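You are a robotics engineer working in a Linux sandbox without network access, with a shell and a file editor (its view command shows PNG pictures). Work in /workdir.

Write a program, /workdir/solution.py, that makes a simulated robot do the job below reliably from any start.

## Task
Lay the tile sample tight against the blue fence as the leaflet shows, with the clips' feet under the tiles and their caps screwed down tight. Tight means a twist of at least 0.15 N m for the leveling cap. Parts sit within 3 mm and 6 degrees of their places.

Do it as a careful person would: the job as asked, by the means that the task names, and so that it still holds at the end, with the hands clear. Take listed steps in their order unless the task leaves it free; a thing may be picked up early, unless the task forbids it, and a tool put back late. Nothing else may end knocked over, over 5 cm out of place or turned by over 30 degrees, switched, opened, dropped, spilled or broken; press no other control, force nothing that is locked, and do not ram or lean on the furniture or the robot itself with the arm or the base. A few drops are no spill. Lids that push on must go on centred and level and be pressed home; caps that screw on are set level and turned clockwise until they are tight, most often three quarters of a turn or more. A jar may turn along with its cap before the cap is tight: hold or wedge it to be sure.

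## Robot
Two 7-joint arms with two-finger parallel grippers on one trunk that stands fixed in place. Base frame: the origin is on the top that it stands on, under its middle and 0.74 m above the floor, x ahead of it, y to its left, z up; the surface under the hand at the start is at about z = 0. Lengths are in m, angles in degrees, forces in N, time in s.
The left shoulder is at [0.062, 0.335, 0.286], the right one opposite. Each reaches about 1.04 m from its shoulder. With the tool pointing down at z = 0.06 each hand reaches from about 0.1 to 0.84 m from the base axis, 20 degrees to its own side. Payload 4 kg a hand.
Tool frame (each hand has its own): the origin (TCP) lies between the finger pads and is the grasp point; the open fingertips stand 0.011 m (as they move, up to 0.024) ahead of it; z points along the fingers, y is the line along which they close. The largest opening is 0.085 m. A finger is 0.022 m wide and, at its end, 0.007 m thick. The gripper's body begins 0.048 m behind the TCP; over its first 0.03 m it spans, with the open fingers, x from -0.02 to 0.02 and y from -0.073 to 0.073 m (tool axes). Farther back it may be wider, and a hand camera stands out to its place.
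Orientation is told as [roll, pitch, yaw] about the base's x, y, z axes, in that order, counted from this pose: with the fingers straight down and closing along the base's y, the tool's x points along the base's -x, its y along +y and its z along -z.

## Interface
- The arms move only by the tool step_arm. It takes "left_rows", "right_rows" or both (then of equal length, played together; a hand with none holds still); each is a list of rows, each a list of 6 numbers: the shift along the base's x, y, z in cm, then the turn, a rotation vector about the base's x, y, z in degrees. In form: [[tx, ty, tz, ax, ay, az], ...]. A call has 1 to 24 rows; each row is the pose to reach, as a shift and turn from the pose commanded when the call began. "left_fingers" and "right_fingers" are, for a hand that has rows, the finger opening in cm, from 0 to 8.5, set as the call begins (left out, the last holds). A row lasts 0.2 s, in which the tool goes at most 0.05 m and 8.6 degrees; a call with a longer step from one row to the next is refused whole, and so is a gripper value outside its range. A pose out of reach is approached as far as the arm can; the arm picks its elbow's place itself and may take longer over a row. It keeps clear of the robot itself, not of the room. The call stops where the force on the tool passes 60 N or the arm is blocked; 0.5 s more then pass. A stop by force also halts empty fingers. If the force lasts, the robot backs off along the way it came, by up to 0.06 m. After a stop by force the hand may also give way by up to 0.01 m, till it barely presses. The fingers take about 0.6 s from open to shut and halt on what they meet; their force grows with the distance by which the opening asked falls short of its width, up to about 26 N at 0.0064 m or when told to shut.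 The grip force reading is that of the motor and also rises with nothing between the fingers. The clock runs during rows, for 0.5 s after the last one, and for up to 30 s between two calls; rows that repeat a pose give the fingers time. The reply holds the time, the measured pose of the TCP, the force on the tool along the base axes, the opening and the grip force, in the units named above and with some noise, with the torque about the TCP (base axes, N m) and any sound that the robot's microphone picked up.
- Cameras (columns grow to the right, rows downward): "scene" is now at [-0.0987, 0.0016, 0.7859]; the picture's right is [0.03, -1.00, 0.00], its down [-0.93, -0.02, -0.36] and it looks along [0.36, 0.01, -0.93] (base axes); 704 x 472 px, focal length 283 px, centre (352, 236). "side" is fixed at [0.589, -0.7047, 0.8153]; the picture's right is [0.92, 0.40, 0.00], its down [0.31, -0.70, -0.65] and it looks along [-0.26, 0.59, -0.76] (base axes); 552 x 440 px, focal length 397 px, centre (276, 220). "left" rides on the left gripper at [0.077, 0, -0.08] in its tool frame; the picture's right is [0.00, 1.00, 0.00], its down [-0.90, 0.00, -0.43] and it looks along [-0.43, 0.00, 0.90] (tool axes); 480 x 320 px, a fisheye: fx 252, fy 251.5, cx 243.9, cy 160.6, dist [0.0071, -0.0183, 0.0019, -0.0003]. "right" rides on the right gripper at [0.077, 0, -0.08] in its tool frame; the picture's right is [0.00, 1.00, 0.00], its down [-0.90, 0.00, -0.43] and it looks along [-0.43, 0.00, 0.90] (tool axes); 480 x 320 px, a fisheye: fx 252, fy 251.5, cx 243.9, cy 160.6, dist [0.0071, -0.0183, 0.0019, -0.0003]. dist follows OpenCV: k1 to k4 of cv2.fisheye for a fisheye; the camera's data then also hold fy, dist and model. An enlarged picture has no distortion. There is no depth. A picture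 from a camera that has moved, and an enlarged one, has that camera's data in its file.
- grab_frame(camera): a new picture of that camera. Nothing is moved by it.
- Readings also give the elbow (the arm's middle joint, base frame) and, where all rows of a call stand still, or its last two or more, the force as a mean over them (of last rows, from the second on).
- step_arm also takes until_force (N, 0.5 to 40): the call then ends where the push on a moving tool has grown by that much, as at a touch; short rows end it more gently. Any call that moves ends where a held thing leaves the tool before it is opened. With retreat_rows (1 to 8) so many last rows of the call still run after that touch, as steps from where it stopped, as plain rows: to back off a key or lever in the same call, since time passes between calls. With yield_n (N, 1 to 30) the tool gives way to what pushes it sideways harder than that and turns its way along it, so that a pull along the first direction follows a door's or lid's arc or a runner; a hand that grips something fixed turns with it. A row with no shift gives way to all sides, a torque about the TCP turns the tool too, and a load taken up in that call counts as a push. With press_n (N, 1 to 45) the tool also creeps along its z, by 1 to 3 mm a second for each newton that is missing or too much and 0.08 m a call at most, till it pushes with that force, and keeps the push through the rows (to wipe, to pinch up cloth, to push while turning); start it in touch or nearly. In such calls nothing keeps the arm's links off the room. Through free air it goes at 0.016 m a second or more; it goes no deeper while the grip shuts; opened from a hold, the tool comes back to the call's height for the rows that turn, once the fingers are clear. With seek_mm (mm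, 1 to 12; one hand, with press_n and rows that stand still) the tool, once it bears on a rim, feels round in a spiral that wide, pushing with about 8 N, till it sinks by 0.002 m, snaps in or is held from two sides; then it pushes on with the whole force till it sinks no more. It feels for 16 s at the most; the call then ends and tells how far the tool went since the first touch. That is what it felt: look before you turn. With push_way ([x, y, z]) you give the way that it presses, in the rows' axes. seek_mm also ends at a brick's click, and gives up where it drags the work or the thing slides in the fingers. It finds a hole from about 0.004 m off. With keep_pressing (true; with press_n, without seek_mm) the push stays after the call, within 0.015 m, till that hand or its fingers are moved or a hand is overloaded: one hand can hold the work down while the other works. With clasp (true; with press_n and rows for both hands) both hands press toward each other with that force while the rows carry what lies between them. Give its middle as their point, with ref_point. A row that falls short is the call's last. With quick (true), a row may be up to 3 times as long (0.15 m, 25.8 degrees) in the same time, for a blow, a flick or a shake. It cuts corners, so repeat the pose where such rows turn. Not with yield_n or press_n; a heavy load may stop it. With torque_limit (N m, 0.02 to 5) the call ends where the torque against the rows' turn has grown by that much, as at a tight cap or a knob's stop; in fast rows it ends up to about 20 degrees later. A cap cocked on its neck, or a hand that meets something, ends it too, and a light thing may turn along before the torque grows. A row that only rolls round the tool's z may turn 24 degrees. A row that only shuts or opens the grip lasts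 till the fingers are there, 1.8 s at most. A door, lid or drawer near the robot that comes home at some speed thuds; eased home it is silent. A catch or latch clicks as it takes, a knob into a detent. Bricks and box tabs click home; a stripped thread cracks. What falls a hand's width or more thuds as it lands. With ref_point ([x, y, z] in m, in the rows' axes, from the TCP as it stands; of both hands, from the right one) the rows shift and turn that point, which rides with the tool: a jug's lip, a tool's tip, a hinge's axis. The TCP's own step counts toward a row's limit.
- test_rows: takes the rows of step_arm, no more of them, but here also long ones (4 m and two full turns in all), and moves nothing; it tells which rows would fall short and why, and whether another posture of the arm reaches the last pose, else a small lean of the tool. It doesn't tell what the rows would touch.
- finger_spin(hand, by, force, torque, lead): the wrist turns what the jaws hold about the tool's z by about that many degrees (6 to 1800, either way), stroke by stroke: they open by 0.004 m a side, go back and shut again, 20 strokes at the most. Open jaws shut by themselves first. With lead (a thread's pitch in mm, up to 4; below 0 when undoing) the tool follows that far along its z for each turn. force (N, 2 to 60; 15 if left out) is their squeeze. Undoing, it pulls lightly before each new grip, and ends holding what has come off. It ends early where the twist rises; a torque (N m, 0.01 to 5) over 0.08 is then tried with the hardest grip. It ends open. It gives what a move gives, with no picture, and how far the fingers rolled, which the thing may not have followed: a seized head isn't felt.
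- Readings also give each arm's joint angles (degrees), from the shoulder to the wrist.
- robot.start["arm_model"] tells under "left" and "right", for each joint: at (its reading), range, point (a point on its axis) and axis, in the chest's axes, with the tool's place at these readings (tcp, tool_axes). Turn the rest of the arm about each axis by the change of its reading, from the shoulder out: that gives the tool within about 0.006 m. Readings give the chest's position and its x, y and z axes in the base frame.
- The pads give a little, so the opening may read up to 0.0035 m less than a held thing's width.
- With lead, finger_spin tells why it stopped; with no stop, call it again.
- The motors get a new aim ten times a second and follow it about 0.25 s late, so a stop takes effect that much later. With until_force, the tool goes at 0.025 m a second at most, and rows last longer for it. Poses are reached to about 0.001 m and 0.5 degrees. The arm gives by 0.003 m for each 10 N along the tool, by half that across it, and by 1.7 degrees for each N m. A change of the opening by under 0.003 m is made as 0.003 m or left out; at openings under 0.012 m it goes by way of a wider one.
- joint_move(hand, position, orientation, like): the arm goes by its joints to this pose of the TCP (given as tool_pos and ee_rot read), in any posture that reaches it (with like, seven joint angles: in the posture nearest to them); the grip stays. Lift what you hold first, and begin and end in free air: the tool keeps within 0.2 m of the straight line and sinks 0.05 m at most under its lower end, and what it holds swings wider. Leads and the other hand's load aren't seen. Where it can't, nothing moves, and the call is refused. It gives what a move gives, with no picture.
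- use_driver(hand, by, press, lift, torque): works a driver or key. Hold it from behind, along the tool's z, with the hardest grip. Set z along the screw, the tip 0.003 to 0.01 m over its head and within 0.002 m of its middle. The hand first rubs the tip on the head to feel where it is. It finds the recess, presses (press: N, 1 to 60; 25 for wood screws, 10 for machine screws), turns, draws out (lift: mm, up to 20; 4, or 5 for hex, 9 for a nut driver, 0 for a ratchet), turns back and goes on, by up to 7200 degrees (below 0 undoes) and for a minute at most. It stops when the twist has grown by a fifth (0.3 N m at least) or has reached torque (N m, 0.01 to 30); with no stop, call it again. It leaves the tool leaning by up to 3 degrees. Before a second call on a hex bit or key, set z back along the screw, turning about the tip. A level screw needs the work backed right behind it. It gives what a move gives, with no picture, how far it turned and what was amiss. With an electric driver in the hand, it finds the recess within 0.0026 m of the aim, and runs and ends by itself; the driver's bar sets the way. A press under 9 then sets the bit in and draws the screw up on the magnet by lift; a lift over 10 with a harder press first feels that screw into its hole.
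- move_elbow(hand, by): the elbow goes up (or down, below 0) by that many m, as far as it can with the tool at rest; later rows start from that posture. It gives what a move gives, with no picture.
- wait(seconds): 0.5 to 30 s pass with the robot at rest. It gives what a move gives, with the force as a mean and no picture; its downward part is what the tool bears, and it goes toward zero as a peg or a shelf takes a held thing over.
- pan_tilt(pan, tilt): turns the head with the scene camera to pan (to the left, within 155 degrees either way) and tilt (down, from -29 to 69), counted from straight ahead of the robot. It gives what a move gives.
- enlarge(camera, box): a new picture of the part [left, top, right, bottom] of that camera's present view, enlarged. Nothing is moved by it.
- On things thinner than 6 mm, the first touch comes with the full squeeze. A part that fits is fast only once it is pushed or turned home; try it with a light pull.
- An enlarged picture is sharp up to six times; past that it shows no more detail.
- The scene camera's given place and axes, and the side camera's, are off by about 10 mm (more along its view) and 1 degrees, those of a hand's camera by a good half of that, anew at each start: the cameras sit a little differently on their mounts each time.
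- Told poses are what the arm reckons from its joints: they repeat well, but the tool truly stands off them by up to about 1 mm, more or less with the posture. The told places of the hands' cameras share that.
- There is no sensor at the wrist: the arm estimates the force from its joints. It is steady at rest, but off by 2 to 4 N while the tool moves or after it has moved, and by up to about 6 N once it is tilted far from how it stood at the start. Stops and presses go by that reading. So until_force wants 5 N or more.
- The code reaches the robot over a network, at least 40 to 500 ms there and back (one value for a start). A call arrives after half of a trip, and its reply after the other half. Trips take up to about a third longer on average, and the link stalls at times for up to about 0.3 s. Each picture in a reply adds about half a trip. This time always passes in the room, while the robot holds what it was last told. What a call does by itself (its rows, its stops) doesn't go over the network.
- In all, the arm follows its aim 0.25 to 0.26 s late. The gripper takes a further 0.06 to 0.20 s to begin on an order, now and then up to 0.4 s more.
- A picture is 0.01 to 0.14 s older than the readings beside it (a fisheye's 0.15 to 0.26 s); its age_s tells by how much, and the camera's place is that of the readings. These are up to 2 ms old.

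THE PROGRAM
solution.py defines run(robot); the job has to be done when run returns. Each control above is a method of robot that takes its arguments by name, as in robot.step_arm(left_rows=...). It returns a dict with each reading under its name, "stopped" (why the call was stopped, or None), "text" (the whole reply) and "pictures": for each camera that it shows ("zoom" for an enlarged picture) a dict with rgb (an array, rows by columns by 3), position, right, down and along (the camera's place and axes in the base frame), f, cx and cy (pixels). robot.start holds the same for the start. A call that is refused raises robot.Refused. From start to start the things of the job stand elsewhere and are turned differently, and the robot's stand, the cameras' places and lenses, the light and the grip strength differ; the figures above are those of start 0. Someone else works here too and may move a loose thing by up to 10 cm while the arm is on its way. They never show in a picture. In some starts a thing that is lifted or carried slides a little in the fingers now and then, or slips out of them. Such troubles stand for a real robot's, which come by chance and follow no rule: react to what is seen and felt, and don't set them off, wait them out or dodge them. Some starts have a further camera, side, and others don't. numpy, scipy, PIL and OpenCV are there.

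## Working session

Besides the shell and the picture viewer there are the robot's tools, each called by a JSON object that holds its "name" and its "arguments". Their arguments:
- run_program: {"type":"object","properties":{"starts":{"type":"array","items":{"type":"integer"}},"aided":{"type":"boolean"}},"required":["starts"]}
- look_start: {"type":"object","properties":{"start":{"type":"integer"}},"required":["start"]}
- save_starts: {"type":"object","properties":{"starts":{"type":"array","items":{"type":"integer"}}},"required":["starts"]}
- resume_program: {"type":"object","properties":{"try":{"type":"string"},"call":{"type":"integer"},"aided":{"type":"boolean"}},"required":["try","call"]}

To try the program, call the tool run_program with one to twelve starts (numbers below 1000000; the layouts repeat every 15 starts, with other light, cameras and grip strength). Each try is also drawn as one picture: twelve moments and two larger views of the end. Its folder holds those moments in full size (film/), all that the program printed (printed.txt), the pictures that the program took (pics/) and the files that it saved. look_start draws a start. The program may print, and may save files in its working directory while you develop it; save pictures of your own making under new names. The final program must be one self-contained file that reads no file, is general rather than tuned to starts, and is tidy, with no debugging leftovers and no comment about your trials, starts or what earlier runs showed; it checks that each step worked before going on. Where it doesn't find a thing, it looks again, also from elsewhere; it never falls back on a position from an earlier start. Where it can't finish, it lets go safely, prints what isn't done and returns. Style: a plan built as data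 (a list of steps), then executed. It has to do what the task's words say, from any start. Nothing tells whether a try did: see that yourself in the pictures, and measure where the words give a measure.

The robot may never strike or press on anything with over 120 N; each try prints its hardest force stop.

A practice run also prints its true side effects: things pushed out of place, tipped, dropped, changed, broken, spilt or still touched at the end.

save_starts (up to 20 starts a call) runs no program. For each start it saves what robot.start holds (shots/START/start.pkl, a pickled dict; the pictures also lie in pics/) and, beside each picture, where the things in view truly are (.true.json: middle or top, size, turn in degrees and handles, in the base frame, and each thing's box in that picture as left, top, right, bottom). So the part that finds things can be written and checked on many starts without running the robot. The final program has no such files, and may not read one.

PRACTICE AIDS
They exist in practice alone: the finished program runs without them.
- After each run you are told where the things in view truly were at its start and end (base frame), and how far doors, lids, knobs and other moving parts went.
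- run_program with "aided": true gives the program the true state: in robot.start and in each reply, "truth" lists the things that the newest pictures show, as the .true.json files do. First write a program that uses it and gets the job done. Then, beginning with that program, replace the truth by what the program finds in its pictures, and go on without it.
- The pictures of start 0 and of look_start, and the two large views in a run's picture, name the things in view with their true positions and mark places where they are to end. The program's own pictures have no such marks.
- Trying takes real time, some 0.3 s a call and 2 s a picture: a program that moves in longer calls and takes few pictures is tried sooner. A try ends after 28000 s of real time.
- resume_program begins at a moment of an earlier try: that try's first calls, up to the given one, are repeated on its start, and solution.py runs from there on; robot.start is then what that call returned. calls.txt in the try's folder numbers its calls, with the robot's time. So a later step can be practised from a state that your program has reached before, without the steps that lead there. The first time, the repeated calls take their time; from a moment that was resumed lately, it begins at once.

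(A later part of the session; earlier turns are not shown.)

```bash
cd /workdir && cat src/60_handling.py
```

```text
# --------------------------------------------------------------------------- taking and carrying

STROKE = 230.0              # one turn of the wrist on a cap
STAND_OFF = 0.006           # fingers that are to push a tile come down this far from it
PUSHING_GAPS = (WIDE_OPEN, 0.020)       # for a tile's long side and for its end
CLIP_RUN = 0.024            # a clip is set down this far out from its place
LYING = 100.0               # how far a clip or cap on its side is tipped
SAFE_LEAN = {CLIP: 14.0, CAP: 25.0}     # let go at this lean, it rights itself
TIME_TO_GRIP = 4.0          # seconds from the last look at a part till the fingers have it
MOST_LEAN = 48.0            # of the tool, as it sets a part down

# Where a toppled part can be pinched: a point, the width there, and whether along the part's axis.
HOLDS = {CLIP: [*(((0, 0, z), CLIP.width, False) for z in (0.024, 0.030, 0.036)),
                *(((x, 0, 0.00115), 0.0023, True) for x in (-0.018, 0.018))],
         CAP: [*(((0, 0, z), CAP.width, False) for z in (0.018, 0.022)),
               ((0, 0, 0.002), 0.0352, False), ((0, 0, 0.014), 0.028, True)]}


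@dataclass(eq=False)
class Grip:
    """A way to hold a part."""
    pose: np.ndarray        # of the tool, in the part's frame
    width: float
    opening: float
    drawback: float


def slant(grip):
    """The angle between the tool's pose on a part and a plain grip from above."""
    return np.degrees(np.arccos(np.clip(-grip[..., 2, 2], -1, 1)))


def leaning_pad(gap, tilt):
    """The tool's pose, leaning about the line of closing, and points on a finger's pad in that pose."""
    pose, tip = turn(y=tilt) @ DOWN, fingertip(gap)
    return pose, apply(pose, filled((-0.011, 0.011), (0, 0), (tip - 0.037, tip), 0.001))


def grip_pose(kind, yaw, tilt, offset=0.0):
    """The tool's pose that brings the pads onto an upright part."""
    pose, pad = leaning_pad(kind.width, tilt)
    z = max(kind.grip_height - pad[:, 2].mean(), kind.collar - pad[:, 2].min())
    touching = pad[pad[:, 2] + z < kind.size[2]]
    return turn(z=yaw) @ shift(offset - touching[:, 0].mean(), 0, z) @ pose


def upright_grips(kind):
    tilts = (0, 12, -12, 24, -24, 34, -34, 44, -44)
    if kind.is_tile:
        ways = itertools.product((90, -90), tilts, (0, 0.015, -0.015, 0.03, -0.03), (0, 0.009))
    else:
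        ways = itertools.product(range(0, 360, 15), tilts, [0], (0, 0.009))
    return [Grip(grip_pose(kind, yaw, tilt, offset), kind.width, kind.opening - narrower,
                 (tilt / 25) ** 2 + abs(tilt) / 40 + 30 * abs(offset) + 50 * narrower
                 + 0.4 * abs(np.sin(np.radians(yaw))) * (kind is CLIP))
            for yaw, tilt, offset, narrower in ways]


GRIPS = {kind: upright_grips(kind) for kind in KINDS}


def rests(kind, grip, gap, spare=0.0):
    """Yields the poses in which a grip lets a part be set on the table: upright, leaning, on its side."""
    about, hand = np.cross(-grip[:3, 2], UP), apply(grip, extremes(gap))
    for angle in [0.0] if kind.is_tile else [0.0, SAFE_LEAN[kind] / 2, SAFE_LEAN[kind], LYING]:
        pose = kind.grounded(turn(*about / max(np.linalg.norm(about), 1e-9) * angle))
        if kind.is_tile or lean(pose @ grip) < MOST_LEAN and apply(pose, hand)[:, 2].min() > spare - 0.001:
            yield pose


def toppled_grips(part):
    """Yields the grips on a clip or cap that lies on its side or its head. Those that can right it are best."""
    kind, axis, on_head = part.kind, part.pose[:3, 2], part.pose[2, 2] < -0.8
    surface, ground = np.vstack([kind.hull, kind.cloud]), apply(part.pose, kind.hull)[:, 2].min()
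    for (point, width, lengthwise), tilt in itertools.product(HOLDS[kind], range(-56, 57, 8)):
        if on_head:
            lines = [] if lengthwise else apply(placed(part.pose, 0), lathe((1.0, 0.0), sides=12))
        else:
            lines = np.outer([1, -1], axis if lengthwise else np.cross(UP, axis))
        hold, (pose, pad) = shift(*apply(part.pose, point)), leaning_pad(width, tilt)
        depths = {min(depth, hold[2, 3] - ground - 0.0015) for depth in (0.010, 0.0055, 0.003)}
        for closing, depth in itertools.product(lines, (d for d in depths if d > 0.002)):
            hold[:3, :3] = Rotation.align_vectors([closing, UP], [[0, 1, 0], UP], [1e6, 1])[0].as_matrix()
            z = -depth - pad[:, 2].min()
            grip = inv(part.pose) @ hold @ shift(-pad[abs(pad[:, 2] + z) < 0.001, 0].mean(), 0, z) @ pose
            points = apply(inv(grip), surface)
            if box_distance(points[abs(points[:, 1]) > width / 2 + 0.0015], hand_boxes(width)).min(initial=1) < 0.002:
                continue
            onward = min(((lean(rest @ grip) / 25) ** 2 + lean(rest) / 6 for rest in rests(kind, grip, width, 0.002)),
                         default=np.inf)
            for room in (0.020, 0.011):
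                yield Grip(grip, width, width + room, (tilt / 25) ** 2 + onward + 0.004 / depth + 0.01 / room)


def grips_on(part):
    if part.stands:
        return GRIPS[part.kind]
    if part.kind.is_tile or part.pose[2, 2] > 0.8:
        return [replace(grip, pose=shift(z=up) @ grip.pose, drawback=grip.drawback + 300 * up)
                for grip in GRIPS[part.kind] for up in (0.0, 0.0025, 0.005)]
    return list(toppled_grips(part))


def pushing_poses(gap):
    """Tool poses that touch a tile's edge with the fingers' sides, each with its drawback.

    Their frame lies under the middle of that edge, with x pointing away from the tile."""
    for yaw, tilt in itertools.product((0, 180), (0, 12, -12, 24, -24, 34, -34)):
        pose, pad = leaning_pad(gap, tilt)
        pose, pad = turn(z=yaw) @ pose, apply(turn(z=yaw), pad)
        z = 0.003 - pad[:, 2].min()
        yield shift(-pad[pad[:, 2] + z <= GREEN.size[2], 0].min(), 0, z) @ pose, (tilt / 20) ** 2 + abs(tilt) / 30


def letting_go(kind):
    """The opening that lets a part go."""
    return kind.width + (0.007 if kind.is_tile else 0.011)


def landings(place):
    """Where a part may be set down on its way to its place, as (pose on the board, drawback) pairs."""
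    if place.kind is CAP:
        return [(flat(place.x, place.y, THREAD_START, yaw), 0.0) for yaw in range(0, 360, 15)]
    shifts = [(CLIP_RUN, 0.0)] if place.kind is CLIP else [(x, 0.004) for x in (0.016, 0.023, 0.030, 0.036)]
    return [(shift(x, y) @ place.pose @ turn(z=yaw), 5 * x) for x, y in shifts for yaw in (0, 180)]


def circling(pose, axis, angle, step=22.0, sink=0.0):
    """The poses that turn the tool round the plumb line through a point. Only a plain roll may be fast."""
    rolls = lean(pose) < 2.0 and np.linalg.norm(pose[:2, 3] - axis[:2]) < 0.002
    n = int(np.ceil(abs(angle) / (step if rolls else min(step, 8.0))))
    return [shift(*axis[:2], -sink * i / n) @ turn(z=angle * i / n) @ shift(*-axis[:2]) @ pose for i in range(1, n + 1)]


def stroke_strain(side, poses):
    """How far each pose is from having the wrist wound up for a clockwise stroke."""
    return abs(Posture(side, poses).joints[:, 6] + SIDES[side] * STROKE / 2) / 20


@dataclass
class Grasp:
    arm: Arm
    part: Part
    grip: Grip
    direct: bool            # whether the part can go to its place in this grip

    @property
    def pose(self):
        return self.part.pose @ self.grip.pose

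    @property
    def way_out(self):
        return -self.pose[:3, 2] if self.part.stands else UP

    def above(self, height):
        return raised(self.pose, height, self.grip.opening, way=self.way_out)


class Handler(Bench):
    """Takes parts from the table and carries them."""

    def landing_costs(self, arm, place, grips):
        """For each tool pose on the part (rows), the cost of each landing (columns)."""
        poses, drawbacks = zip(*landings(place))
        tools = arm.board @ np.array(poses)[None] @ np.array(grips)[:, None]
        costs = Posture(arm.side, tools).strain + (stroke_strain(arm.side, tools) if place.kind is CAP else 0)
        return costs.reshape(len(grips), -1) + drawbacks

    def landing(self, arm, place, grip):
        """The part's best free landing in this grip, or None."""
        costs = self.landing_costs(arm, place, [grip])[0]
        obstacles, gap = self.obstacles(arm), letting_go(place.kind)
        for i in np.argsort(costs)[:min(8, np.isfinite(costs).sum())]:
            pose = arm.board @ landings(place)[i][0]
            if place.kind is CAP:
                free = self.can_screw(arm, place, pose @ grip)
            else:
                run = shift(*(arm.board @ place.pose - pose)[:3, 3] * (place.kind is CLIP))
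                free = obstacles.can_descend(pose @ grip, gap) and obstacles.room([run @ pose @ grip], gap) >= 0
            if free:
                return pose
        return None

    def can_screw(self, arm, place, pose):
        """Whether the hand can come down on a cap in this pose and make a whole stroke from it."""
        obstacles, gap = self.obstacles(arm, [place, Place(CLIP, place.x, place.y, BED_TOP)]), letting_go(CAP)
        path = circling(pose, apply(arm.board, place.pose[:3, 3]), -STROKE)
        return Posture(arm.side, path).is_smooth() and obstacles.can_descend(pose, gap) and obstacles.room(path, gap) >= 0

    def choose(self, parts, place=None):
        """The easiest way to take one of these parts, or None. One that brings it to the place comes first."""
        options = []
        for part in parts:
            grips = grips_on(part)
            poses, drawbacks = np.reshape([g.pose for g in grips], (-1, 4, 4)), [g.drawback for g in grips]
            for arm in self.arms if grips else []:
                costs = self.effort(arm, part.pose @ poses) + drawbacks
                options += [(cost + 3.5, Grasp(arm, part, grip, False)) for cost, grip in zip(costs, grips)]
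                if place:
                    costs += self.landing_costs(arm, place, poses).min(1)
                    options += [(cost, Grasp(arm, part, grip, True)) for cost, grip in zip(costs, grips)
                                if slant(grip.pose) < (13 if part.kind is CAP else 25)]
        obstacles = functools.cache(lambda arm, part: self.obstacles(arm, [part]))
        can_land = functools.cache(lambda arm, grip: self.landing(arm, place, grip.pose) is not None)
        for _, grasp in sorted((o for o in options if np.isfinite(o[0])), key=lambda option: option[0]):
            if (obstacles(grasp.arm, grasp.part).can_descend(grasp.pose, grasp.grip.opening, grasp.way_out)
                    and (not grasp.direct or can_land(grasp.arm, grasp.grip))):
                return grasp
        return None

    def shove(self, arm, pose, gap, way, distance, back=0.005):
        """Comes down beside a tile, pushes it along `way` with the fingers' sides, and backs off."""
        self.travel(arm, shift(z=0.012) @ pose, gap)
        if arm.lower(arm.pose[2, 3] - pose[2, 3]) > 0.003:
            raise Setback("the fingers came down on a tile")
        arm.bear(way * (distance - way @ (arm.pose - pose)[:3, 3]), 0.003, until_force=22)
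        arm.bear(way * -back, 0.005)

    def rakes(self, part):
        """Yields the free ways to push a loose tile to where a hand can take it."""
        kind, options = part.kind, []
        for yaw, distance in itertools.product((0, 90, 180, 270), (0.04, 0.08, 0.12)):
            edge = part.pose @ turn(z=yaw) @ shift(kind.size[yaw // 90 % 2] / 2 + STAND_OFF)
            gap, way = PUSHING_GAPS[yaw // 90 % 2], -edge[:3, 0]
            ends = shift(*way * distance) @ part.pose @ np.array([g.pose for g in GRIPS[kind] if g.drawback < 0.01])
            after = min(Posture(arm.side, ends).strain.min() for arm in self.arms)
            options += [(after + 3 * distance + drawback, arm, edge @ pose, gap, way, distance, ends)
                        for arm in self.arms for pose, drawback in pushing_poses(gap)]
        obstacles = functools.cache(lambda arm: self.obstacles(arm, [part]))
        for arm, pose, gap, way, distance, ends in self.by_ease(options):
            path = straight(pose, shift(*way * (distance + STAND_OFF)) @ pose, 0.015)
            swept = np.vstack([part.cloud + way * d for d in spread(0.01, distance, 0.01)])
            if (obstacles(arm).tree.query(swept)[0].min() > 0.008 and within(self.outline_of_table(), swept).min() > 0
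                    and not on_board(self.board, swept)
                    and obstacles(arm).can_descend(pose, gap) and Posture(arm.side, path).is_smooth()
                    and obstacles(arm).room(path, gap) >= 0
                    and any(obstacles(other).can_descend(end, kind.opening) for other in self.arms for end in ends)):
                yield arm, pose, gap, way, distance

    def rake(self, part):
        """Pushes a tile that no hand can take to where one can. False if there is no way to."""
        for confirmed in (False, True):
            arm, pose, gap, way, distance = next(self.rakes(part), [None] * 5) if part.kind.is_tile else [None] * 5
            if arm is None:
                return confirmed
            if not confirmed:
                self.travel(arm, raised(pose, HOVER + 0.02, gap, way=-pose[:3, 2]), gap)
                if part not in self.look(arm, part):
                    raise self.lose(part, "is no longer where it was")
        self.shove(arm, pose, gap, way, distance + STAND_OFF)
        part.pose = shift(*way * distance) @ part.pose
        arm.rise()
        return True

    def approach(self, place):
        """Brings a hand over a part for this place, and returns the grasp that its camera confirms."""
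        kind, seen, looker = place.kind, [], None
        for _ in range(10):
            if place in self.laid:
                raise Setback(f"the {kind.name} is at its place already")
            parts = [part for part in self.loose if part.kind is kind and part.stands]
            grasp = self.choose(parts, place)
            if grasp is None:
                if not (self.tidy() or any(self.rake(part) for part in parts)):
                    self.search(kind, self.count(kind) + 1)
                continue
            arm, part, hover = grasp.arm, grasp.part, grasp.above(HOVER)
            if (arm is looker and part in seen and apart(arm.pose, hover) < 0.03
                    and np.linalg.norm(turn_vector(hover @ inv(arm.pose))) < 35):
                return grasp
            self.travel(arm, hover, grasp.grip.opening)
            seen, looker = self.look(arm, part), arm
            if part not in seen:
                self.loose = [other for other in self.loose if other is not part]
                self.take_stock(part.middle)
        raise Setback(f"no {kind.name} stays in sight")

    def take(self, grasp):
        """Looks at a part once more from just above it, grips it and lifts it."""
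        arm, part, kind, grip = grasp.arm, grasp.part, grasp.part.kind, grasp.grip
        hover, clear = grasp.above(HOVER), min(HOVER, part.cloud[:, 2].max() + 0.006)
        arm.way_out = grasp.way_out
        arm.follow(straight(arm.pose, hover) + straight(hover, grasp.above(clear), 0.02), grip.opening)
        arm.wait_till(part.time - TIME_TO_GRIP)
        view = arm.close_view(part).without(p for p in self.parts(arm.board) if p.kind is kind and p is not part)
        part.advance(view.time)
        doubt = 0.004 if part.drift is None else 0.008
        result = fit([view], kind, part.pose, doubt=doubt)
        if result.agreement < 0.45 or apart(result.pose, part.pose) > 1.25 * doubt:
            raise self.lose(part, "is no longer where it was")
        part.pose = placed(part.pose, result.pose[:3, 3]) if kind is CAP and lean(part.pose) < 30 else result.pose
        part.advance(view.time + TIME_TO_GRIP)
        if apart(arm.pose, grasp.above(clear)) > 0.001:
            arm.settle(grasp.above(clear))
        if arm.lower(arm.pose[2, 3] - grasp.pose[2, 3]) > 0.003:
            raise self.lose(part, "has something beside it that the fingers met")
        arm.wait_till(part.time - 0.5)
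        part.advance(arm.time + 0.5)
        hold = inv(part.pose) @ arm.pose
        arm.fingers(0)
        if abs(arm.gap - grip.width) > min(0.003, grip.width / 2):
            raise self.lose(part, "isn't between the fingers as it should be")
        closing = hold[:3, 1]       # along this line the fingers have centred it
        arm.load = Load(kind, shift(*closing * (closing @ (grip.pose - hold)[:3, 3])) @ hold, arm.gap)
        self.loose.remove(part)
        arm.rise()

    def fetch(self, place):
        """Takes a part in a grip that can bring it to this place. Returns the arm and the landing."""
        for _ in range(3):
            grasp = self.approach(place)
            self.take(grasp)
            landing = self.landing(grasp.arm, place, grasp.arm.load.grip) if grasp.direct else None
            if landing is not None:
                return grasp.arm, landing
            self.put_aside(grasp.arm)
        raise Setback(f"no grip brings the {place.kind.name} to its place")

    def carry(self, arm, pose, aside=0.0):
        """Carries the load to above a pose and measures how it lies in the hand. Returns the picture."""
        load = arm.load
        hover = raised(pose @ load.grip, CRUISE, arm.gap, load)
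        self.travel(arm, shift(*-aside * hover[:3, 0] * [1, 1, 0]) @ hover)
        held = arm.held()
        view = arm.close_view(held)
        if load.kind is CAP:
            self.hide_laid(view, arm, [CAP])
        x, y, z = view.carrier[:3, :3].T

        def fitted(slide, pitch, spin):
            freedoms = [np.r_[slide * x, 0, 0, 0], np.r_[0.0007 * y, 0, 0, 0], np.r_[slide * z / 2, 0, 0, 0],
                        np.r_[0, 0, 0, pitch * y], np.r_[0, 0, 0, spin * held.pose[:3, 2] * (load.kind is CLIP)]]
            return fit([view], load.kind, held.pose, np.array(freedoms), doubt=0.003 + slide)

        firm, slid = fitted(0.0006, 0.3, 2.0), fitted(0.006, 8.0, 8.0)
        result = slid if slid.agreement > firm.agreement + 0.15 else firm
        if result.agreement < 0.6:
            raise Askew(f"the {load.kind.name} lies askew in the hand")
        load.grip = inv(result.pose) @ view.carrier
        if load.kind is CAP and slant(load.grip) < 2.5:
            load.grip = turn(*-tipping(load.grip @ DOWN)) @ load.grip
        return view

    def set_down(self, arm, pose, clearance):
        """Lowers the load to a pose from `clearance` above it. Returns how much higher it came to rest."""
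        arm.settle(shift(z=clearance) @ pose @ arm.load.grip)
        beyond = 0.004 if arm.load.kind.is_tile else 0.001      # a tile's height in the hand shows less well
        return arm.lower(clearance + beyond) - beyond

    def free_spots(self, arm, rest):
        """Yields poses on the table for the load, resting in this way, in which it is easy to take again."""
        kind, grip, place = arm.load.kind, arm.load.grip, self.next_place(arm.load.kind)
        if lean(rest) < 45:
            plain = [g for g in GRIPS[kind] if g.drawback < 0.01][::12 if kind is CAP else 1]
            takers = [(other, g.pose, g.opening) for other in self.arms for g in plain
                      if self.landing(other, place, g.pose) is not None]
        else:
            best = sorted(toppled_grips(Part(kind, rest)), key=lambda g: g.drawback)[:12]
            takers = [(other, rest @ g.pose, g.opening) for other in self.arms for g in best]
        points = [p for p in filled((0.08, 0.60), (-0.52, 0.52), (0, 0), 0.04)
                  if within(self.outline_of_table(), p) > 0.07 + kind.size[1] / 2 and not on_board(self.board, p, 0.03)]
        spots = np.array([flat(*p, yaw) for p in points for yaw in range(0, 360, 30)])
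        onward = [Posture(other.side, spots @ pose).strain + 0.3 * (other is not arm) for other, pose, _ in takers]
        costs = self.effort(arm, spots @ rest @ grip) + np.min(onward, axis=0, initial=9.0)
        obstacles = {other: self.obstacles(other) for other in self.arms}
        runs = spread(0, 0.12 * (kind is CLIP and lean(rest) > 45), 0.03)       # on its side it may creep on
        for spot in spots[np.argsort(costs)[:np.isfinite(costs).sum()]]:
            cloud = np.vstack([apply(spot @ rest @ shift(z=run), kind.cloud) for run in runs])
            cloud[:, 2] = np.maximum(cloud[:, 2], 0)
            if (obstacles[arm].tree.query(cloud)[0].min() > 0.025 and not on_board(self.board, cloud, 0.015)
                    and within(self.outline_of_table(), cloud).min() > 0.03
                    and obstacles[arm].can_descend(shift(z=0.002) @ spot @ rest @ grip, arm.gap + 0.018)
                    and (not takers or any(obstacles[other].can_descend(spot @ pose, opening + 0.01)
                                           for other, pose, opening in takers))):
                yield spot @ rest

    def put_aside(self, arm):
        """Sets the load down on a free spot of the table, upright if the grip allows it."""
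        load, sure = arm.load, True
        for _ in range(3):
            spot = next((spot for rest in rests(load.kind, load.grip, arm.gap)
                         for spot in self.free_spots(arm, rest)), None)
            if spot is None:
                raise Trouble(f"there is no free spot for the {load.kind.name}")
            before = load.grip
            try:
                self.carry(arm, spot)
            except Askew:
                sure = False
            if np.linalg.norm(turn_vector(load.grip @ inv(before))) < 4:
                break
        sure &= abs(self.set_down(arm, spot, 0.025)) < 0.004
        arm.release(min(0.085, arm.gap + 0.018))
        if sure and spot[2, 2] > 0.9999:
            self.loose.append(Part(load.kind, spot))
            return arm.rise()
        self.missing.append(Part(load.kind, spot))
        arm.rise()
        self.find_missing()

    def meet(self, part):
        """A way to take a stray part, or None. One that is on the move is met where it will be."""
        now = max(arm.time for arm in self.arms)
        for delay in (0,) if part.drift is None else (22, 34, 46, 58):
            part.advance(now + delay)
            grasp = self.choose([part])
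            if grasp or part.drift is None:
                return grasp
        part.advance(now)
        raise self.lose(part, "is on the move where no hand can take it")

    def tidy(self):
        """Takes the parts that lie toppled or on something, and stands them on the table. True if it took any."""
        for turns in range(8):
            strays = sorted((p for p in self.loose if not p.stands), key=lambda p: (p.drift is None, -p.middle[2]))
            grasp = next(filter(None, map(self.meet, strays)), None)
            if grasp is None:
                return turns > 0
            self.travel(grasp.arm, grasp.above(HOVER), grasp.grip.opening)
            self.take(grasp)
            self.put_aside(grasp.arm)
        raise Setback("a part doesn't come to stand")
```

```bash
cd /workdir && cat src/70_job.py src/80_run.py dev/wrap.py
```

```text
# -------------------------------------------------------------------------------------- the job

GENTLE, FIRM = 0.0025, 0.007        # how far a push aims past the place of a loose and of a clamped tile
SEATED = 0.001                      # a tile counts as tight against the fence within this
JOINT_PLAY = 0.0003                 # and within this much more for each joint between
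TOLERANCE = 0.0025
NEARLY_DOWN = TILE_TOP + 0.003      # caps are run down to here before any is tightened
SNUG, TIGHT, SURELY_TIGHT = 0.10, 0.15, 0.25        # N m, as the arm feels them


class Job(Handler):
    """The steps of the job. Each of them may be tried again after a setback."""

    def __init__(self, robot):
        super().__init__(robot)
        self.done = []          # the steps that are done and still hold

    def survey(self):
        for pan in (0, 25, -25):
            with contextlib.suppress(Setback):
                self.overview(pan)
                break
        else:
            raise Trouble("the board is not to be found")
        for arm in self.arms:
            if arm.board is None:
                self.calibrate(arm)
        self.note_parts(self.overview(pan), apply(self.board, BOARD_MIDDLE), 0.7)

    # Tiles

    def tiles(self):
        return [place for place in self.laid if place.kind.is_tile]

    def misfit(self, place):
        """How far a laid part's farthest corner is out from its place, along x and along y."""
        return offsets(place, self.laid[place]).max(0)

    def lay_tile(self, place):
        if place not in self.laid:
            arm, landing = self.fetch(place)
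            self.carry(arm, landing)
            if not self.obstacles(arm).can_descend(landing @ arm.load.grip, arm.gap):
                raise Askew(f"the {place.kind.name} has slid too far in the hand")
            if self.set_down(arm, landing, 0.014) > 0.004:
                raise Setback(f"the {place.kind.name} came to rest on something")
            arm.release(letting_go(place.kind))
            self.laid[place] = inv(arm.board) @ landing
            arm.rise()
        else:
            self.inspect_tiles([place])
        self.seat([place])

    def push(self, place, axis, overshoot):
        """Pushes a laid tile toward the back fence (axis 0) or the side fence (axis 1)."""
        now, gap = self.laid[place], PUSHING_GAPS[axis]
        edge = now[:3, 3].copy()
        edge[axis] = apply(now, corners(place.kind.bounds))[:, axis].max() + STAND_OFF
        distance = edge[axis] - place.pose[axis, 3] - place.kind.size[axis] / 2
        options = [(drawback, arm, arm.board @ flat(*edge, 90 * axis) @ pose)
                   for arm in self.arms for pose, drawback in pushing_poses(gap)]
        obstacles = functools.cache(lambda arm: self.obstacles(arm, [place]))
        for arm, pose in self.by_ease(options):
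            way = -arm.board[:3, axis]
            if all(obstacles(arm).can_descend(shift(*way * d) @ pose, gap) for d in (0, distance)):
                self.shove(arm, pose, gap, way, distance + overshoot, overshoot + 0.003)
                self.laid[place] = placed(turn(z=heading(now) - wrap(heading(now), 180)),
                                          np.where(np.arange(3) == axis, place.pose[:3, 3], now[:3, 3]))
                return
        raise Setback(f"no hand can push the {place.kind.name}")

    def inspect_tiles(self, places):
        middle = np.mean([self.laid[place][:3, 3] for place in places], axis=0)
        height = 0.10 if len(places) == 1 else 0.15
        for attempt in range(3):
            arm = self.view_point(apply(self.board, middle), height + 0.03 * attempt,
                                  yaws=heading(self.board) + np.array([0, 180]))
            view = arm.picture()
            self.hide_laid(view, arm, [CLIP, CAP])
            places = [p for p in places if not self.measure(p, view, arm) or self.misfit(p).min() < -TOLERANCE]
            if not places:
                return
        raise self.lose(places[0], "doesn't show where it was laid")

    def seat(self, places):
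        """Pushes tiles into the fence's corner till they lie tight. Their poses must be up to date."""
        for attempt in range(4):
            limit = SEATED + 0.0003 * attempt
            last_row = [tile for tile in self.tiles() if tile.x == max(t.x for t in self.tiles())]
            out = [place for place in places if self.misfit(place)[0] > limit + JOINT_PLAY * ROWS.index(place.x)]
            pushes = [(tile, 0) for tile in last_row if tile in out or any(p not in last_row for p in out)]
            for row in sorted({place.x for place in places if self.misfit(place)[1] > limit}):
                pushes.append((max((tile for tile in self.tiles() if tile.x == row), key=lambda t: t.y), 1))
            if not pushes:
                return
            clamped = any(place.kind is CAP for place in self.laid)
            for tile, axis in pushes:
                self.push(tile, axis, FIRM + 0.0015 * attempt if clamped else GENTLE)
            self.inspect_tiles(places)
        if any(self.misfit(place).max() > TOLERANCE for place in places):
            raise Setback("the tiles don't come to lie tight against the fence")

    def true_up(self):
        self.inspect_tiles(self.tiles())
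        self.seat(self.tiles())

    # Clips

    def set_clip(self, place):
        if any(tile.x > place.x and abs(tile.y - place.y) < tile.kind.size[1] / 2 for tile in self.tiles()):
            return      # tiles on both sides hold it in its place
        if place not in self.laid:
            self.slide_clip(self.stand_clip(place), place)
        for _ in range(3):
            arm, grip = self.inspect_clip(place)
            if self.misfit(place)[0] < 0.002:
                return
            arm.settle(shift(z=0.032) @ arm.board @ self.laid[place] @ grip)
            if arm.lower(0.032) > 0.004:
                raise Setback("the fingers came down on the clip")
            self.slide_clip(arm, place)
        raise Setback("the clip's foot doesn't go under the tile")

    def stand_clip(self, place):
        """Stands a clip in its channel, short of the tile. Returns the arm, whose open fingers are round it."""
        arm, landing = self.fetch(place)
        self.carry(arm, landing)
        for offset in (0, 0.0009, -0.0009, 0.0018, -0.0018):
            pose = shift(*arm.board[:3, 1] * offset) @ landing
            if self.set_down(arm, pose, 0.007 if offset else 0.016) < (RIB_TOP - BED_TOP) / 2:
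                arm.bear([0, 0, 0.0005])
                arm.release(letting_go(CLIP))       # so that it stands flat
                self.laid[place] = shift(CLIP_RUN) @ place.pose
                return arm
            arm.bear([0, 0, 0.004], 0.004)
        raise Setback("the clip's foot doesn't drop into its channel")

    def slide_clip(self, arm, place):
        arm.fingers(0)
        arm.bear(arm.board[:3, 0] * (0.0004 - self.misfit(place)[0]), 0.003, until_force=15)
        self.laid[place] = place.pose
        arm.fingers(letting_go(CLIP))
        arm.rise()

    def inspect_clip(self, place):
        """Measures how a clip stands in its channel, from where a hand could grip it. Returns arm and grip."""
        options = [(grip.drawback, arm, arm.board @ self.laid[place] @ grip.pose, grip.pose)
                   for arm in self.arms for grip in GRIPS[CLIP] if abs(grip.pose[1, 1]) > 0.99]
        obstacles, gap = functools.cache(lambda arm: self.obstacles(arm, [place])), letting_go(CLIP)
        for arm, pose, grip in self.by_ease(options):
            if obstacles(arm).can_descend(pose, gap):
                self.travel(arm, raised(pose, CRUISE, gap), gap)
                view = arm.close_view(Part(CLIP, arm.board @ self.laid[place]))
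                if not self.measure(place, view, arm, HALF_CLIP, np.diag([0.005, 0.005, 0, 0, 0, 2])):
                    raise self.lose(place, "doesn't stand where it was put")
                return arm, grip
        raise Setback("no hand can get at the clip")

    # Caps

    def put_on_cap(self, place):
        if place not in self.laid:
            self.start_cap(place)
        arm, grip = self.reach_cap(place)
        for _ in range(10):
            arm.fingers(0)
            stopped = self.screw(arm, place, STROKE, 22.0, torque_limit=0.35)
            arm.fingers(letting_go(CAP))
            if stopped or self.laid[place][2, 3] < NEARLY_DOWN:
                return arm.rise()
            self.wind_back(arm, place, grip)
        raise Setback("the cap doesn't go down its stem")

    def start_cap(self, place):
        """Sets a cap level on its stem and gives it a first turn."""
        clip = Place(CLIP, place.x, place.y, BED_TOP)
        arm, landing = self.fetch(place)
        for _ in range(3):
            view = self.carry(arm, landing, aside=0.03)
            if not self.measure(clip, view, arm, STEM, ON_A_LEVEL[:2] / 5):
                raise Setback("the clip's stem doesn't show")
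            landing = placed(landing, [*apply(arm.board, self.laid[clip][:3, 3])[:2], THREAD_START])
            arm.glide(raised(landing @ arm.load.grip, CRUISE, arm.gap, arm.load))
            if self.set_down(arm, landing, BED_TOP + CLIP.size[2] + 0.004 - THREAD_START) < 0.005:
                break
            arm.rise()
        else:
            raise Setback("the cap doesn't go over the stem")
        self.laid[place], arm.load = inv(arm.board) @ landing, None
        self.screw(arm, place, STROKE, 22.0)
        arm.fingers(letting_go(CAP))
        arm.rise()

    def reach_cap(self, place):
        """Brings open fingers round a cap on its stem, wound up for a stroke. Returns the arm and its grip."""
        options = []
        for arm in self.arms:
            poses = [arm.board @ self.laid[place] @ grip_pose(CAP, yaw, 0) for yaw in range(0, 360, 10)]
            options += [(strain, arm, pose) for pose, strain in zip(poses, stroke_strain(arm.side, poses))]
        arm, pose = next((o for o in self.by_ease(options) if self.can_screw(o[0], place, o[1])), (None, None))
        if arm is None:
            raise Trouble("no hand can turn the cap")
        grip = inv(arm.board @ self.laid[place]) @ pose
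        self.travel(arm, raised(pose, CRUISE, letting_go(CAP)), letting_go(CAP))
        view = arm.close_view(Part(CAP, arm.board @ self.laid[place]))
        if not self.measure(place, view, arm, CAP, np.diag([0.003, 0.003, 0.0007, 0, 0, 0])[:3]):
            raise Setback("the cap doesn't show on its stem")
        clearance = CAP.size[2] - CAP.collar + 0.005
        arm.settle(shift(z=clearance) @ arm.board @ self.laid[place] @ grip)
        if arm.lower(clearance) > 0.004:
            raise Setback("the fingers came down on the cap")
        return arm, grip

    def screw(self, arm, place, angle, step, **limit):
        """Turns a gripped cap clockwise, following its thread. True if the limit ends the turn."""
        axis, top = apply(arm.board, self.laid[place][:3, 3]), arm.pose[2, 3]
        sink = (PITCH + 0.001) * angle / 360
        stopped = arm.play(circling(arm.aim, axis, -angle, step, sink), arm.aim, **limit)
        height = max(TILE_TOP, self.laid[place][2, 3] - np.clip(top - arm.pose[2, 3], 0, PITCH * angle / 360))
        self.laid[place] = placed(self.laid[place], [*self.laid[place][:2, 3], height])
        return stopped

    def wind_back(self, arm, place, grip):
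        """Turns the open hand back round a cap, to where a stroke begins."""
        home = arm.board @ self.laid[place] @ grip
        turned = (heading(home) - heading(arm.pose)) % 360
        path = circling(home, apply(arm.board, self.laid[place][:3, 3]), -turned)
        arm.follow(path[::-1] + [home])

    def tighten(self, place):
        """Turns a cap till the twist that goes as the fingers open shows it to be tight."""
        self.true_up()
        arm, grip = self.reach_cap(place)
        twists = [0.0] * 3
        for _ in range(70):
            turned = (heading(arm.board @ self.laid[place] @ grip) - heading(arm.pose) + 10) % 360 - 10
            if turned > STROKE - 30:
                self.wind_back(arm, place, grip)
                turned = 0
            arm.fingers(0)
            if twists[-1] < SNUG and twists[-2] < TIGHT:
                self.screw(arm, place, min(60.0, STROKE - turned), 2.5, torque_limit=TIGHT)
            # A stop by torque lets the hand spring back, so the last turn is always a plain one.
            self.screw(arm, place, 2.0 if twists[-1] > SURELY_TIGHT else 3.0, 1.5)
            held = arm.twist
            arm.fingers(letting_go(CAP))
            twists.append(held - arm.twist)
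            # Weak fingers slip round the cap before they reach the full margin.
            slipping = sum(twist > SNUG for twist in twists) > 18
            if min(twists[-3:]) > TIGHT and (np.mean(twists[-3:]) > SURELY_TIGHT or slipping):
                print("twists", np.round(twists[3:], 2).tolist())
                self.laid[place] = placed(self.laid[place], [*self.laid[place][:2, 3], TILE_TOP])
                return arm.rise()
        raise Setback("the cap doesn't get tight")

    def finish(self):
        self.true_up()
        for arm in self.arms:
            self.park(arm)

    # Setbacks

    def recover(self):
        """Leaves both hands empty and off the work, and puts right what has fallen."""
        self.let_go()
        if any(on_board(self.board, part.cloud, 0.1) for part in self.missing):
            self.done = [step for step in self.done if step.place is None or step.place.kind is CAP]
        self.find_missing()
        self.tidy()

    def let_go(self):
        for arm in self.arms:
            if arm.dropped:
                self.missing.append(arm.dropped)
                arm.dropped = None
            arm.aim = arm.pose
            if arm.load:
                arm.rise()
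                self.put_aside(arm)
            elif not arm.parked:
                arm.fingers(min(0.085, arm.gap + 0.01))
                arm.rise()


# ------------------------------------------------------------------------------------- the plan

@dataclass(eq=False)
class Step:
    text: str
    action: object
    place: Place = None


PLAN = [
    Step("look over the table", Job.survey),
    *(Step("lay a green tile against the fence", Job.lay_tile, place) for place in FIRST_ROW),
    *(Step("slide a clip under the first row", Job.set_clip, place) for place in FIRST_CLIPS),
    *(Step("lay the cream tile", Job.lay_tile, place) for place in MIDDLE_ROW),
    *(Step("slide a clip under the cream tile", Job.set_clip, place) for place in LAST_CLIPS),
    *(Step("lay a green tile in the last row", Job.lay_tile, place) for place in LAST_ROW),
    *(Step("put on a cap and run it down", Job.put_on_cap, place) for place in CAPS),
    *(Step("screw a cap tight", Job.tighten, place) for place in CAPS),
    Step("check the sample and clear the hands", Job.finish),
]
MOST_SETBACKS = 8       # in one step


def steps_left(job):
    return [step for step in PLAN if step not in job.done]


def carry_out(job, step):
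    step.action(job, *[step.place] * (step.place is not None))
    job.done.append(step)


def work(job):
    """Does the steps in their order. After a setback it puts things right, which may undo earlier steps."""
    setbacks, upset = collections.Counter(), False
    while steps_left(job):
        step = steps_left(job)[0]
        try:
            if upset:
                job.recover()
                upset = False
            else:
                carry_out(job, step)
        except (Setback, job.robot.Refused) as setback:
            print(f"Setback in \"{step.text}\": {setback}.")
            setbacks[step] += 1
            upset = True
            if setbacks[step] > MOST_SETBACKS:
                raise Trouble("it went wrong too often") from setback


def run(robot):
    job = Job(robot)
    try:
        work(job)
        print("The sample is laid and its caps are tight.")
    except Trouble as trouble:
        print(f"Giving up: {trouble}.")
        print("Not done: " + "; ".join(step.text for step in steps_left(job)) + ".")
        with contextlib.suppress(Trouble, Setback, robot.Refused):
            job.let_go()
            for arm in job.arms:
                job.park(arm)


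# ======================= development wrapper =======================
import pickle, copyreg, traceback, time, io
RESUME = None
STOP_AT = None
INJECT = None
_KN = {'short green floor tile': 'green tile', 'long cream floor tile': 'cream tile', 'leveling clip': 'clip', 'leveling cap': 'cap'}
def _kind(i): return (*KINDS, STEM, HALF_CLIP)[i]
copyreg.pickle(Kind, lambda k: (_kind, ([x is k for x in (*KINDS, STEM, HALF_CLIP)].index(True),)))
class _Log:
    views = []; fits = []; truth = None; f = None; calls = 0; t = 0
def _where():
    return '>'.join(f.name for f in traceback.extract_stack() if f.name not in ('run', 'call', '_where', '<module>', 'carry_out', 'play', '<lambda>', 'main', '_fit', '<genexpr>', '_init', 'work', '_recover', '_examine', '_take') and 'solution' in f.filename)
def _tr(*a):
    _Log.f.write(' '.join(str(x) for x in a) + '\n'); _Log.f.flush()
class Spy:
    def __init__(s, robot): s.robot = robot; s.start = robot.start; s.Refused = robot.Refused
    def __getattr__(s, name):
        def call(**kw):
            try: r = getattr(s.robot, name)(**kw)
            except s.Refused as e:
                _tr('REFUSED', name, _where(), e); raise
            _Log.calls += 1; _Log.t = r.get('time_s', _Log.t)
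            if r.get('truth'): _Log.truth = r['truth']
            h = 'left' if 'left_rows' in kw or kw.get('hand') == 'left' else 'right'
            o = {k: v for k, v in kw.items() if not k.endswith('_rows')}
            if name == 'test_rows':
                if 'every row' not in r['text']: _tr(_Log.calls, name, h, _where(), r['text'][:300].replace('\n', ' '))
            elif h + '_tool_pos' in r and name != 'pan_tilt':
                _tr(_Log.calls, f'{_Log.t:.0f}s', h[0].upper(), _where().replace('>_follow', ''), len(kw.get(h + '_rows', [])), o or '', r[h + '_tool_pos'], r[h + '_ee_rot'], 'F', r[h + '_force'], 'Tz', r[h + '_torque'][2], 'g', r[h + '_finger_gap'], 'q', np.round(r[h + '_joint angles']).astype(int).tolist(), r['stopped'] or '', [l for l in r['text'].split('\n') if 'sound' in l.lower() or 'thud' in l or 'click' in l or 'crack' in l] or '')
            else: _tr(_Log.calls, name, _where(), o)
            return r
        return call
_init0 = View.__init__
def _init(self, picture, *a):
    _init0(self, picture, *a); self.call = _Log.calls
    if picture is not getattr(_Log, 'lens', None) and not any(picture is x for x in _Log.lenses):
        _Log.views.append(dict(call=_Log.calls, where=_where(), view=self, truth=_Log.truth, png=cv2.imencode('.png', picture['rgb'])[1]))
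View.__init__ = _init
_fit0 = fit
def fit(views, kind, pose, *a, **k):
    r = _fit0(views, kind, pose, *a, **k); w = _where()
    if ('find_parts' not in w or r.good) and 'checked' not in w:
        _Log.fits.append((views[0].call, (*KINDS, STEM, HALF_CLIP).index(kind), pose, r.pose, r.agreement, r.in_sight, a, k))
    if 'find_parts' not in w and 'locate' not in w:
        m = apply(r.pose, kind.middle); e = ''
        T = [t for t in (_Log.truth or []) if _KN.get(t['name']) == kind.name]
        if T:
            t = min(T, key=lambda t: np.linalg.norm(t['centre'] - m)); e = f"err {np.round((m - t['centre']) * 1000, 1).tolist()} yaw {wrap(heading(r.pose) - t['yaw'] - 90, 180):.1f} tilt {lean(r.pose):.1f}/{t['tilt']}"
        _tr('    fit', kind.name, f'agree {r.agreement:.2f} sight {r.in_sight:.2f} moved', np.round((m - apply(pose, kind.middle)) * 1000, 1).tolist(), np.round(turn_vector(r.pose @ inv(pose)), 1).tolist(), e)
    return r
def _flush():
    for e in _Log.views:
        if not isinstance(e['view'], dict):
            v = e['view']; e['view'] = {k: x for k, x in v.__dict__.items() if k not in ('rgb', 'maps', 'clear')}; e['clear'] = cv2.imencode('.png', v.clear.astype(np.uint8))[1]
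    pickle.dump((_Log.views, _Log.fits), open('log.pkl', 'wb'))
class _P(pickle.Pickler):
    def persistent_id(s, o):
        if isinstance(o, Spy): return 'robot'
        if isinstance(o, Kind): return str((*KINDS, STEM, HALF_CLIP).index(o))
        if isinstance(o, Step): return 'step ' + str(PLAN.index(o))
        if isinstance(o, Place): return 'place ' + str(PLACES.index(o))
        if isinstance(o, type) and o.__name__ in globals() and globals()[o.__name__] is o and o.__module__ == Kind.__module__: return 'class ' + o.__name__
def _save(job, text, upset):
    with open(f'state_{_Log.calls}.pkl', 'wb') as f: _P(f).dump((_Log.calls, upset, job.__dict__))
    _tr(f'===== {text} call {_Log.calls} t {_Log.t:.0f} real {time.time() - _Log.t0:.0f}')
def _show(p): return (p.kind.name[:2], np.round(p.middle, 3).tolist(), *([] if p.stands else [round(np.degrees(np.arccos(np.clip(p.pose[2, 2], -1, 1))))]))
_carry0 = carry_out
def carry_out(job, step):
    n = PLAN.index(step)
    if _Log.upset: _Log.upset = False; raise Setback('resumed')
    _save(job, f'step {n} {step.text}', False)
    if n == STOP_AT: raise SystemExit
    try: return _carry0(job, step)
    finally:
        _tr('   laid', [(p.kind.name[:2], np.round(((v - p.pose)[:3, 3]) * 1000, 1).tolist(), round(float(wrap(heading(v), p.kind.period)), 1)) for p, v in job.laid.items()][-(13 if n > 9 else 2):], 'loose', [_show(p) for p in job.loose])
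        if n == 0: _tr('   boards', [(np.round(a.board[:2, 3], 4).tolist(), round(heading(a.board), 2), np.round(a.mount[:3, 3], 4).tolist(), np.round(turn_vector(a.mount), 2).tolist(), a.table_colour.tolist()) for a in job.arms if a.board is not None])
_rec0 = Job.recover
def _recover(job):
    _save(job, 'recover', True); _rec0(job)
Job.recover = _recover
_ex0 = Bench.examine
def _examine(job, kind, point):
    before, laid = list(job.loose), set(job.laid); _ex0(job, kind, point)
    T = [t for t in (_Log.truth or []) if _KN.get(t['name']) == kind.name]
    t = min(T, key=lambda t: np.linalg.norm(t['centre'] - point), default=None)
    _tr('EXAMINED', _Log.calls, kind.name, np.round(point, 3).tolist(), [_show(p) for p in job.loose if p not in before], [('laid', PLACES.index(p)) for p in job.laid if p not in laid], 'truth', t and (t['centre'], t['tilt']))
Bench.examine = _examine
_take0 = Handler.take
def _take(job, g):
    _tr('TAKE', _Log.calls, g.arm.side, _show(g.part), f'lean {lean(g.pose):.0f} slant {slant(g.grip.pose):.0f} width {g.grip.width} opening {g.grip.opening:.3f} direct {g.direct}'); _take0(job, g)
Handler.take = _take
_follow0 = Arm.follow
def _follow(arm, path, gap=None):
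    w = _where(); R = _Log.rng
    if INJECT and arm.load and w.endswith('travel>_follow') and 'put_aside' not in w and _Log.drops[arm.load.kind.name] < INJECT.get(arm.load.kind.name, 0) and R.random() < .6:
        _Log.drops[arm.load.kind.name] += 1
        k = len(path) - 1 - int(len(path) * R.random() ** 2 * .9); tile = arm.load.kind.is_tile
        _follow0(arm, path[:k + 1]); load, arm.load = arm.load, None
        arm.glide(shift(*R.normal(0, .01, 2), .005) @ arm.pose @ turn(*R.normal(0, 2 if tile else 12, 2), 0))
        _tr('INJECT', _Log.calls, load.kind.name, k, len(path)); arm.fingers(arm.gap + .012); arm.load = load; arm.fingers(0)
    _follow0(arm, path, gap)
Arm.follow = _follow
_print = print
def print(*a):
    _print(f'[{_Log.calls}]', *a); _tr('PRINT', _Log.calls, *a)
_run0 = run
def run(robot):
    _Log.f = open('trace.txt', 'w'); _Log.t0 = time.time(); spy = Spy(robot); _Log.lenses = list(robot.start.get('pictures', {}).values())
    _Log.upset = False; _Log.drops = collections.Counter(); _Log.rng = np.random.default_rng(int(abs(robot.start['left_tool_pos'][0]) * 1e4))
    if RESUME:
        class U(pickle.Unpickler):
            def persistent_load(s, i):
                k, _, v = i.partition(' ')
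                return spy if i == 'robot' else globals()[v] if k == 'class' else PLAN[int(v)] if k == 'step' else PLACES[int(v)] if k == 'place' else (*KINDS, STEM, HALF_CLIP)[int(i)]
        _Log.calls, _Log.upset, d = U(open(f'/workdir/runs/{RESUME[0]}/state_{RESUME[1]}.pkl', 'rb')).load()
        _Log.lenses += [a.lens for a in d['arms']]
        Job.__init__ = lambda job, r: job.__dict__.update(d)
    try: _run0(spy)
    except SystemExit: pass
    except Exception: print(traceback.format_exc())
    finally:
        _flush(); _print('calls', _Log.calls, 'sim', _Log.t, 'real', round(time.time() - _Log.t0))
```

```bash
cd /workdir && ls -t dev | head -20; ls -t /tmp/*.py | head; cat dev/show.py dev/lib.py; cat dev/fake.py
```

```text
exp4.py
wrap.py
fake2.py
fake.py
synth.py
regress.py
exp3.py
show.py
runname.py
tr.py
t1.py
exp2.py
exp1.py
e.py
t.py
lib.py
sub.py
boards.pkl
boards.py
M0.pkl
/tmp/e7.py
/tmp/e6.py
/tmp/e5.py
/tmp/e4.py
/tmp/e3.py
/tmp/b.py
/tmp/e2.py
/tmp/a.py
/tmp/e1.py
/tmp/sol.py
from lib import *
def load(run):
    from runname import runname; run=runname(run)
    V,F=pickle.load(open(run+'/log.pkl','rb')); out={}
    for e in V:
        v=View.__new__(View); v.__dict__.update(e['view']); v.rgb=cv2.imdecode(e['png'],1).astype(np.float32); v.clear=cv2.imdecode(e['clear'],0).astype(np.float32); v.maps={}
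        v.where=e['where']; v.truth=e['truth']; v.fits=[f for f in F if f[0]==e['call']]; out[e['call']]=v
    return out
KS=(*KINDS, STEM, HALF_CLIP)
def render(v,k=1,init=True):
    im=big(v,k); m=cv2.resize(v.clear,None,fx=k,fy=k)<.5; im[m]=(im[m]*.6+[40,0,0]).astype(np.uint8)
    for f in v.fits:
        if init: draw(im,v,KS[f[1]],f[2],(255,255,0),k)
        draw(im,v,KS[f[1]],f[3],k=k)
    return im
if __name__=='__main__':
    V=load(sys.argv[1])
    if len(sys.argv)<3:
        print([(c,v.where.split('>')[-3:-1]) for c,v in V.items()]); sys.exit()
    sel=eval(sys.argv[2]) if sys.argv[2][0] in '[r(' else [c for c,v in V.items() if sys.argv[2] in v.where]
    mont([lab(render(V[c]),c) for c in sel if c in V],'/workdir/v/a.png',int(sys.argv[3]) if len(sys.argv)>3 else 3,int(sys.argv[4]) if len(sys.argv)>4 else None)
import sys,glob,pickle,json,numpy as np,cv2
sys.path.insert(0,'/workdir/dev')
from mont import mont,lab
from truth import truth
src=''.join(open(f).read() for f in sorted(glob.glob('/workdir/src/[0-8]*.py')))
import os,tempfile; _d=tempfile.mkdtemp(); open(_d+'/sol.py','w').write(src); sys.path.insert(0,_d)
from sol import *
def tool(r,h):
    T=shift(*r[h+'_tool_pos']); T[:3,:3]=Rotation.from_euler('xyz',r[h+'_ee_rot'],degrees=True).as_matrix(); return T@DOWN
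def draw(im,view,kind,pose,col=(255,0,255),k=1):
    p,_=outline(view,kind.pieces,pose,.004 if kind.is_tile else .002)
    for q in (view.project(apply(pose,p))+.5)*k-.5: cv2.circle(im,(int(np.clip(q[0],-99,9999)*8),int(np.clip(q[1],-99,9999)*8)),6,col,-1,cv2.LINE_AA,3)
def big(view,k=1): return cv2.resize(view.rgb.astype(np.uint8)[:,:,::-1].copy(),None,fx=k,fy=k,interpolation=cv2.INTER_CUBIC)
def mk(e,m=None):
    h=e['cam']; T=tool(e['r'],h); g=e['r'][h+'_finger_gap']; v=View(e['pic'],T)
    if m: v.correct(m[0]); v.table_colour=m[2]
    v.hide([apply(T,corners(b)) for b in hand_boxes(g)[:BOXES_IN_SIGHT]])
    return v
from lib import *
import sol,time,traceback
KN={'short green floor tile':GREEN,'long cream floor tile':CREAM,'leveling clip':CLIP,'leveling cap':CAP}
BOARDS=pickle.load(open('dev/boards.pkl','rb'))
class Fake:
    class Refused(Exception): pass
    def __init__(s,n):
        s.start=pickle.load(open(f'shots/{n}/start.pkl','rb')); s.T={h:tool(s.start,h) for h in SIDES}; s.g={h:.085 for h in SIDES}; s.t=0; s.calls=0; s.width=0; s.jm=0
    def reply(s):
        r={'stopped':None,'text':'every row is in reach'}
        for h in SIDES:
            P=Posture(h,s.T[h]); r[h+'_tool_pos']=s.T[h][:3,3].tolist(); r[h+'_ee_rot']=Rotation.from_matrix((s.T[h]@DOWN)[:3,:3]).as_euler('xyz',degrees=True)
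            r[h+'_finger_gap']=s.g[h]; r[h+'_torque']=[0,0,0]; r[h+'_joint angles']=P.joints[0]; r[h+'_elbow']=P.elbows[0]
        s.calls+=1; s.t+=.3
        return r
    def step_arm(s,**k):
        for h in SIDES:
            if h+'_rows' in k:
                rows=np.array(k[h+'_rows']); assert len(rows)<=24
                Ts=[s.T[h]]+[placed(turn(*r[3:])@s.T[h],s.T[h][:3,3]+r[:3]/100) for r in rows]
                for a,b in zip(Ts,Ts[1:]):
                    w=turn_vector(inv(a)@b); dd=np.linalg.norm((a-b)[:3,3])
                    assert dd<=.05 and (np.linalg.norm(w)<=8.6 or (np.linalg.norm(w[:2])<.5 and abs(w[2])<=24 and dd<.002)),(dd,w)
                if not Posture(h,Ts[1:]).possible.all(): print('   impossible row',[f.name for f in traceback.extract_stack()][2:-2],h,Posture(h,Ts[1:]).joints[~Posture(h,Ts[1:]).possible][0].round())
                s.T[h]=Ts[-1]; s.t+=.2*len(rows)+.5
                if 'press_n' in k and len(rows)>6: s.T[h]=shift(z=-.0016)@s.T[h]
                if h+'_fingers' in k: s.g[h]=k[h+'_fingers']/100 or s.width
        r=s.reply()
        if 'torque_limit' in k: r['stopped']='asked'
        return r
    def test_rows(s,**k): return s.reply()
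    def move_elbow(s,**k): return s.reply()
    def joint_move(s,hand,position,orientation,like):
        s.T[hand]=tool({hand+'_tool_pos':position,hand+'_ee_rot':orientation},hand); s.jm+=1; s.t+=14; return s.reply()
class V:
    def __init__(s,arm): s.carrier=arm.pose
    def hide(s,*a,**k): pass
    def without(s,*a): return s
Arm.picture=lambda a,*x:V(a)
sol.fit=lambda views,kind,pose,*a,**k:Fit(pose,1,1)
sol.print=lambda *a:None
class J(Job):
    def survey(s):
        for a in s.arms: s.park(a)
        s.board,s.table,s.leaflet=BOARDS[s.n]
        for a in s.arms:
            for spot,h,roll in CALIBRATION_VIEWS: s.view_point(apply(s.board,spot),h,[a],roll=roll)
            a.board=s.board
        s.loose=[Part(KN[t['name']],flat(*t['centre'][:2],0,t['yaw']+90)) for t in truth(s.n) if t['name'] in KN]
    def look(s,arm,p): return list(s.loose)
    def search(s,k,n): raise Trouble('no grasp '+k.name)
    def tighten(s,place):
        s.true_up(); arm,_=s.reach_cap(place); arm.rise()
    def shove(s,arm,pose,gap,way,d,*a):
        if lean(pose)>1 or d>.045 and pose[2,3]<.03: s.notes.append(f'[{arm.side[0]}push{lean(pose):.0f},{d:.3f}]')
        super().shove(arm,pose,gap,way,d,*a)
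    def take(s,g):
        s.robot.width=g.grip.width
        s.notes.append(f"{g.arm.side[0].upper()}{g.part.kind.name[:2]}{round(slant(g.grip.pose)) or ''}{'' if g.direct else '*'}"); super().take(g)
_routes=sol.routes
def routes2(ob,start,goal,gap,load):
    k=0
    for p in _routes(ob,start,goal,gap,load): k+=1; yield p
    if not k:
        print('  no route',ob.side,polar(ob.side,start).round(2),polar(ob.side,goal).round(2),Posture(ob.side,[start,goal]).joints.round().tolist(),ob.room([start],gap,load,-1),ob.room([goal],gap,load,-1))
        for t in (0,1,-1):
            a=sweep(ob.side,start,goal,t,0,CRUISE,extremes(gap,load)); P=Posture(ob.side,a)
            print(t,P.is_smooth(),P.joints[:,6].round().astype(int)[::2],[round(ob.room([p],gap,load,-1)*1000) for p in a][::2])
sol.routes=routes2
for n in eval(sys.argv[1]) if __name__=='__main__' else []:
    r=Fake(n); j=J(r); j.n=n; j.notes=[]; t0=time.time()
    try:
        for st in PLAN:
            f=getattr(J,st.action.__name__); f(j,*[st.place]*(st.place is not None))
    except Exception as e:
        print('FAIL',st.text,repr(e)); 
        if not isinstance(e,(Trouble,Setback)): traceback.print_exc()
    print(n,len(j.loose),' '.join(j.notes),'| sim',round(r.t),'calls',r.calls,'jm',r.jm,'cpu',round(time.time()-t0),flush=True)
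```

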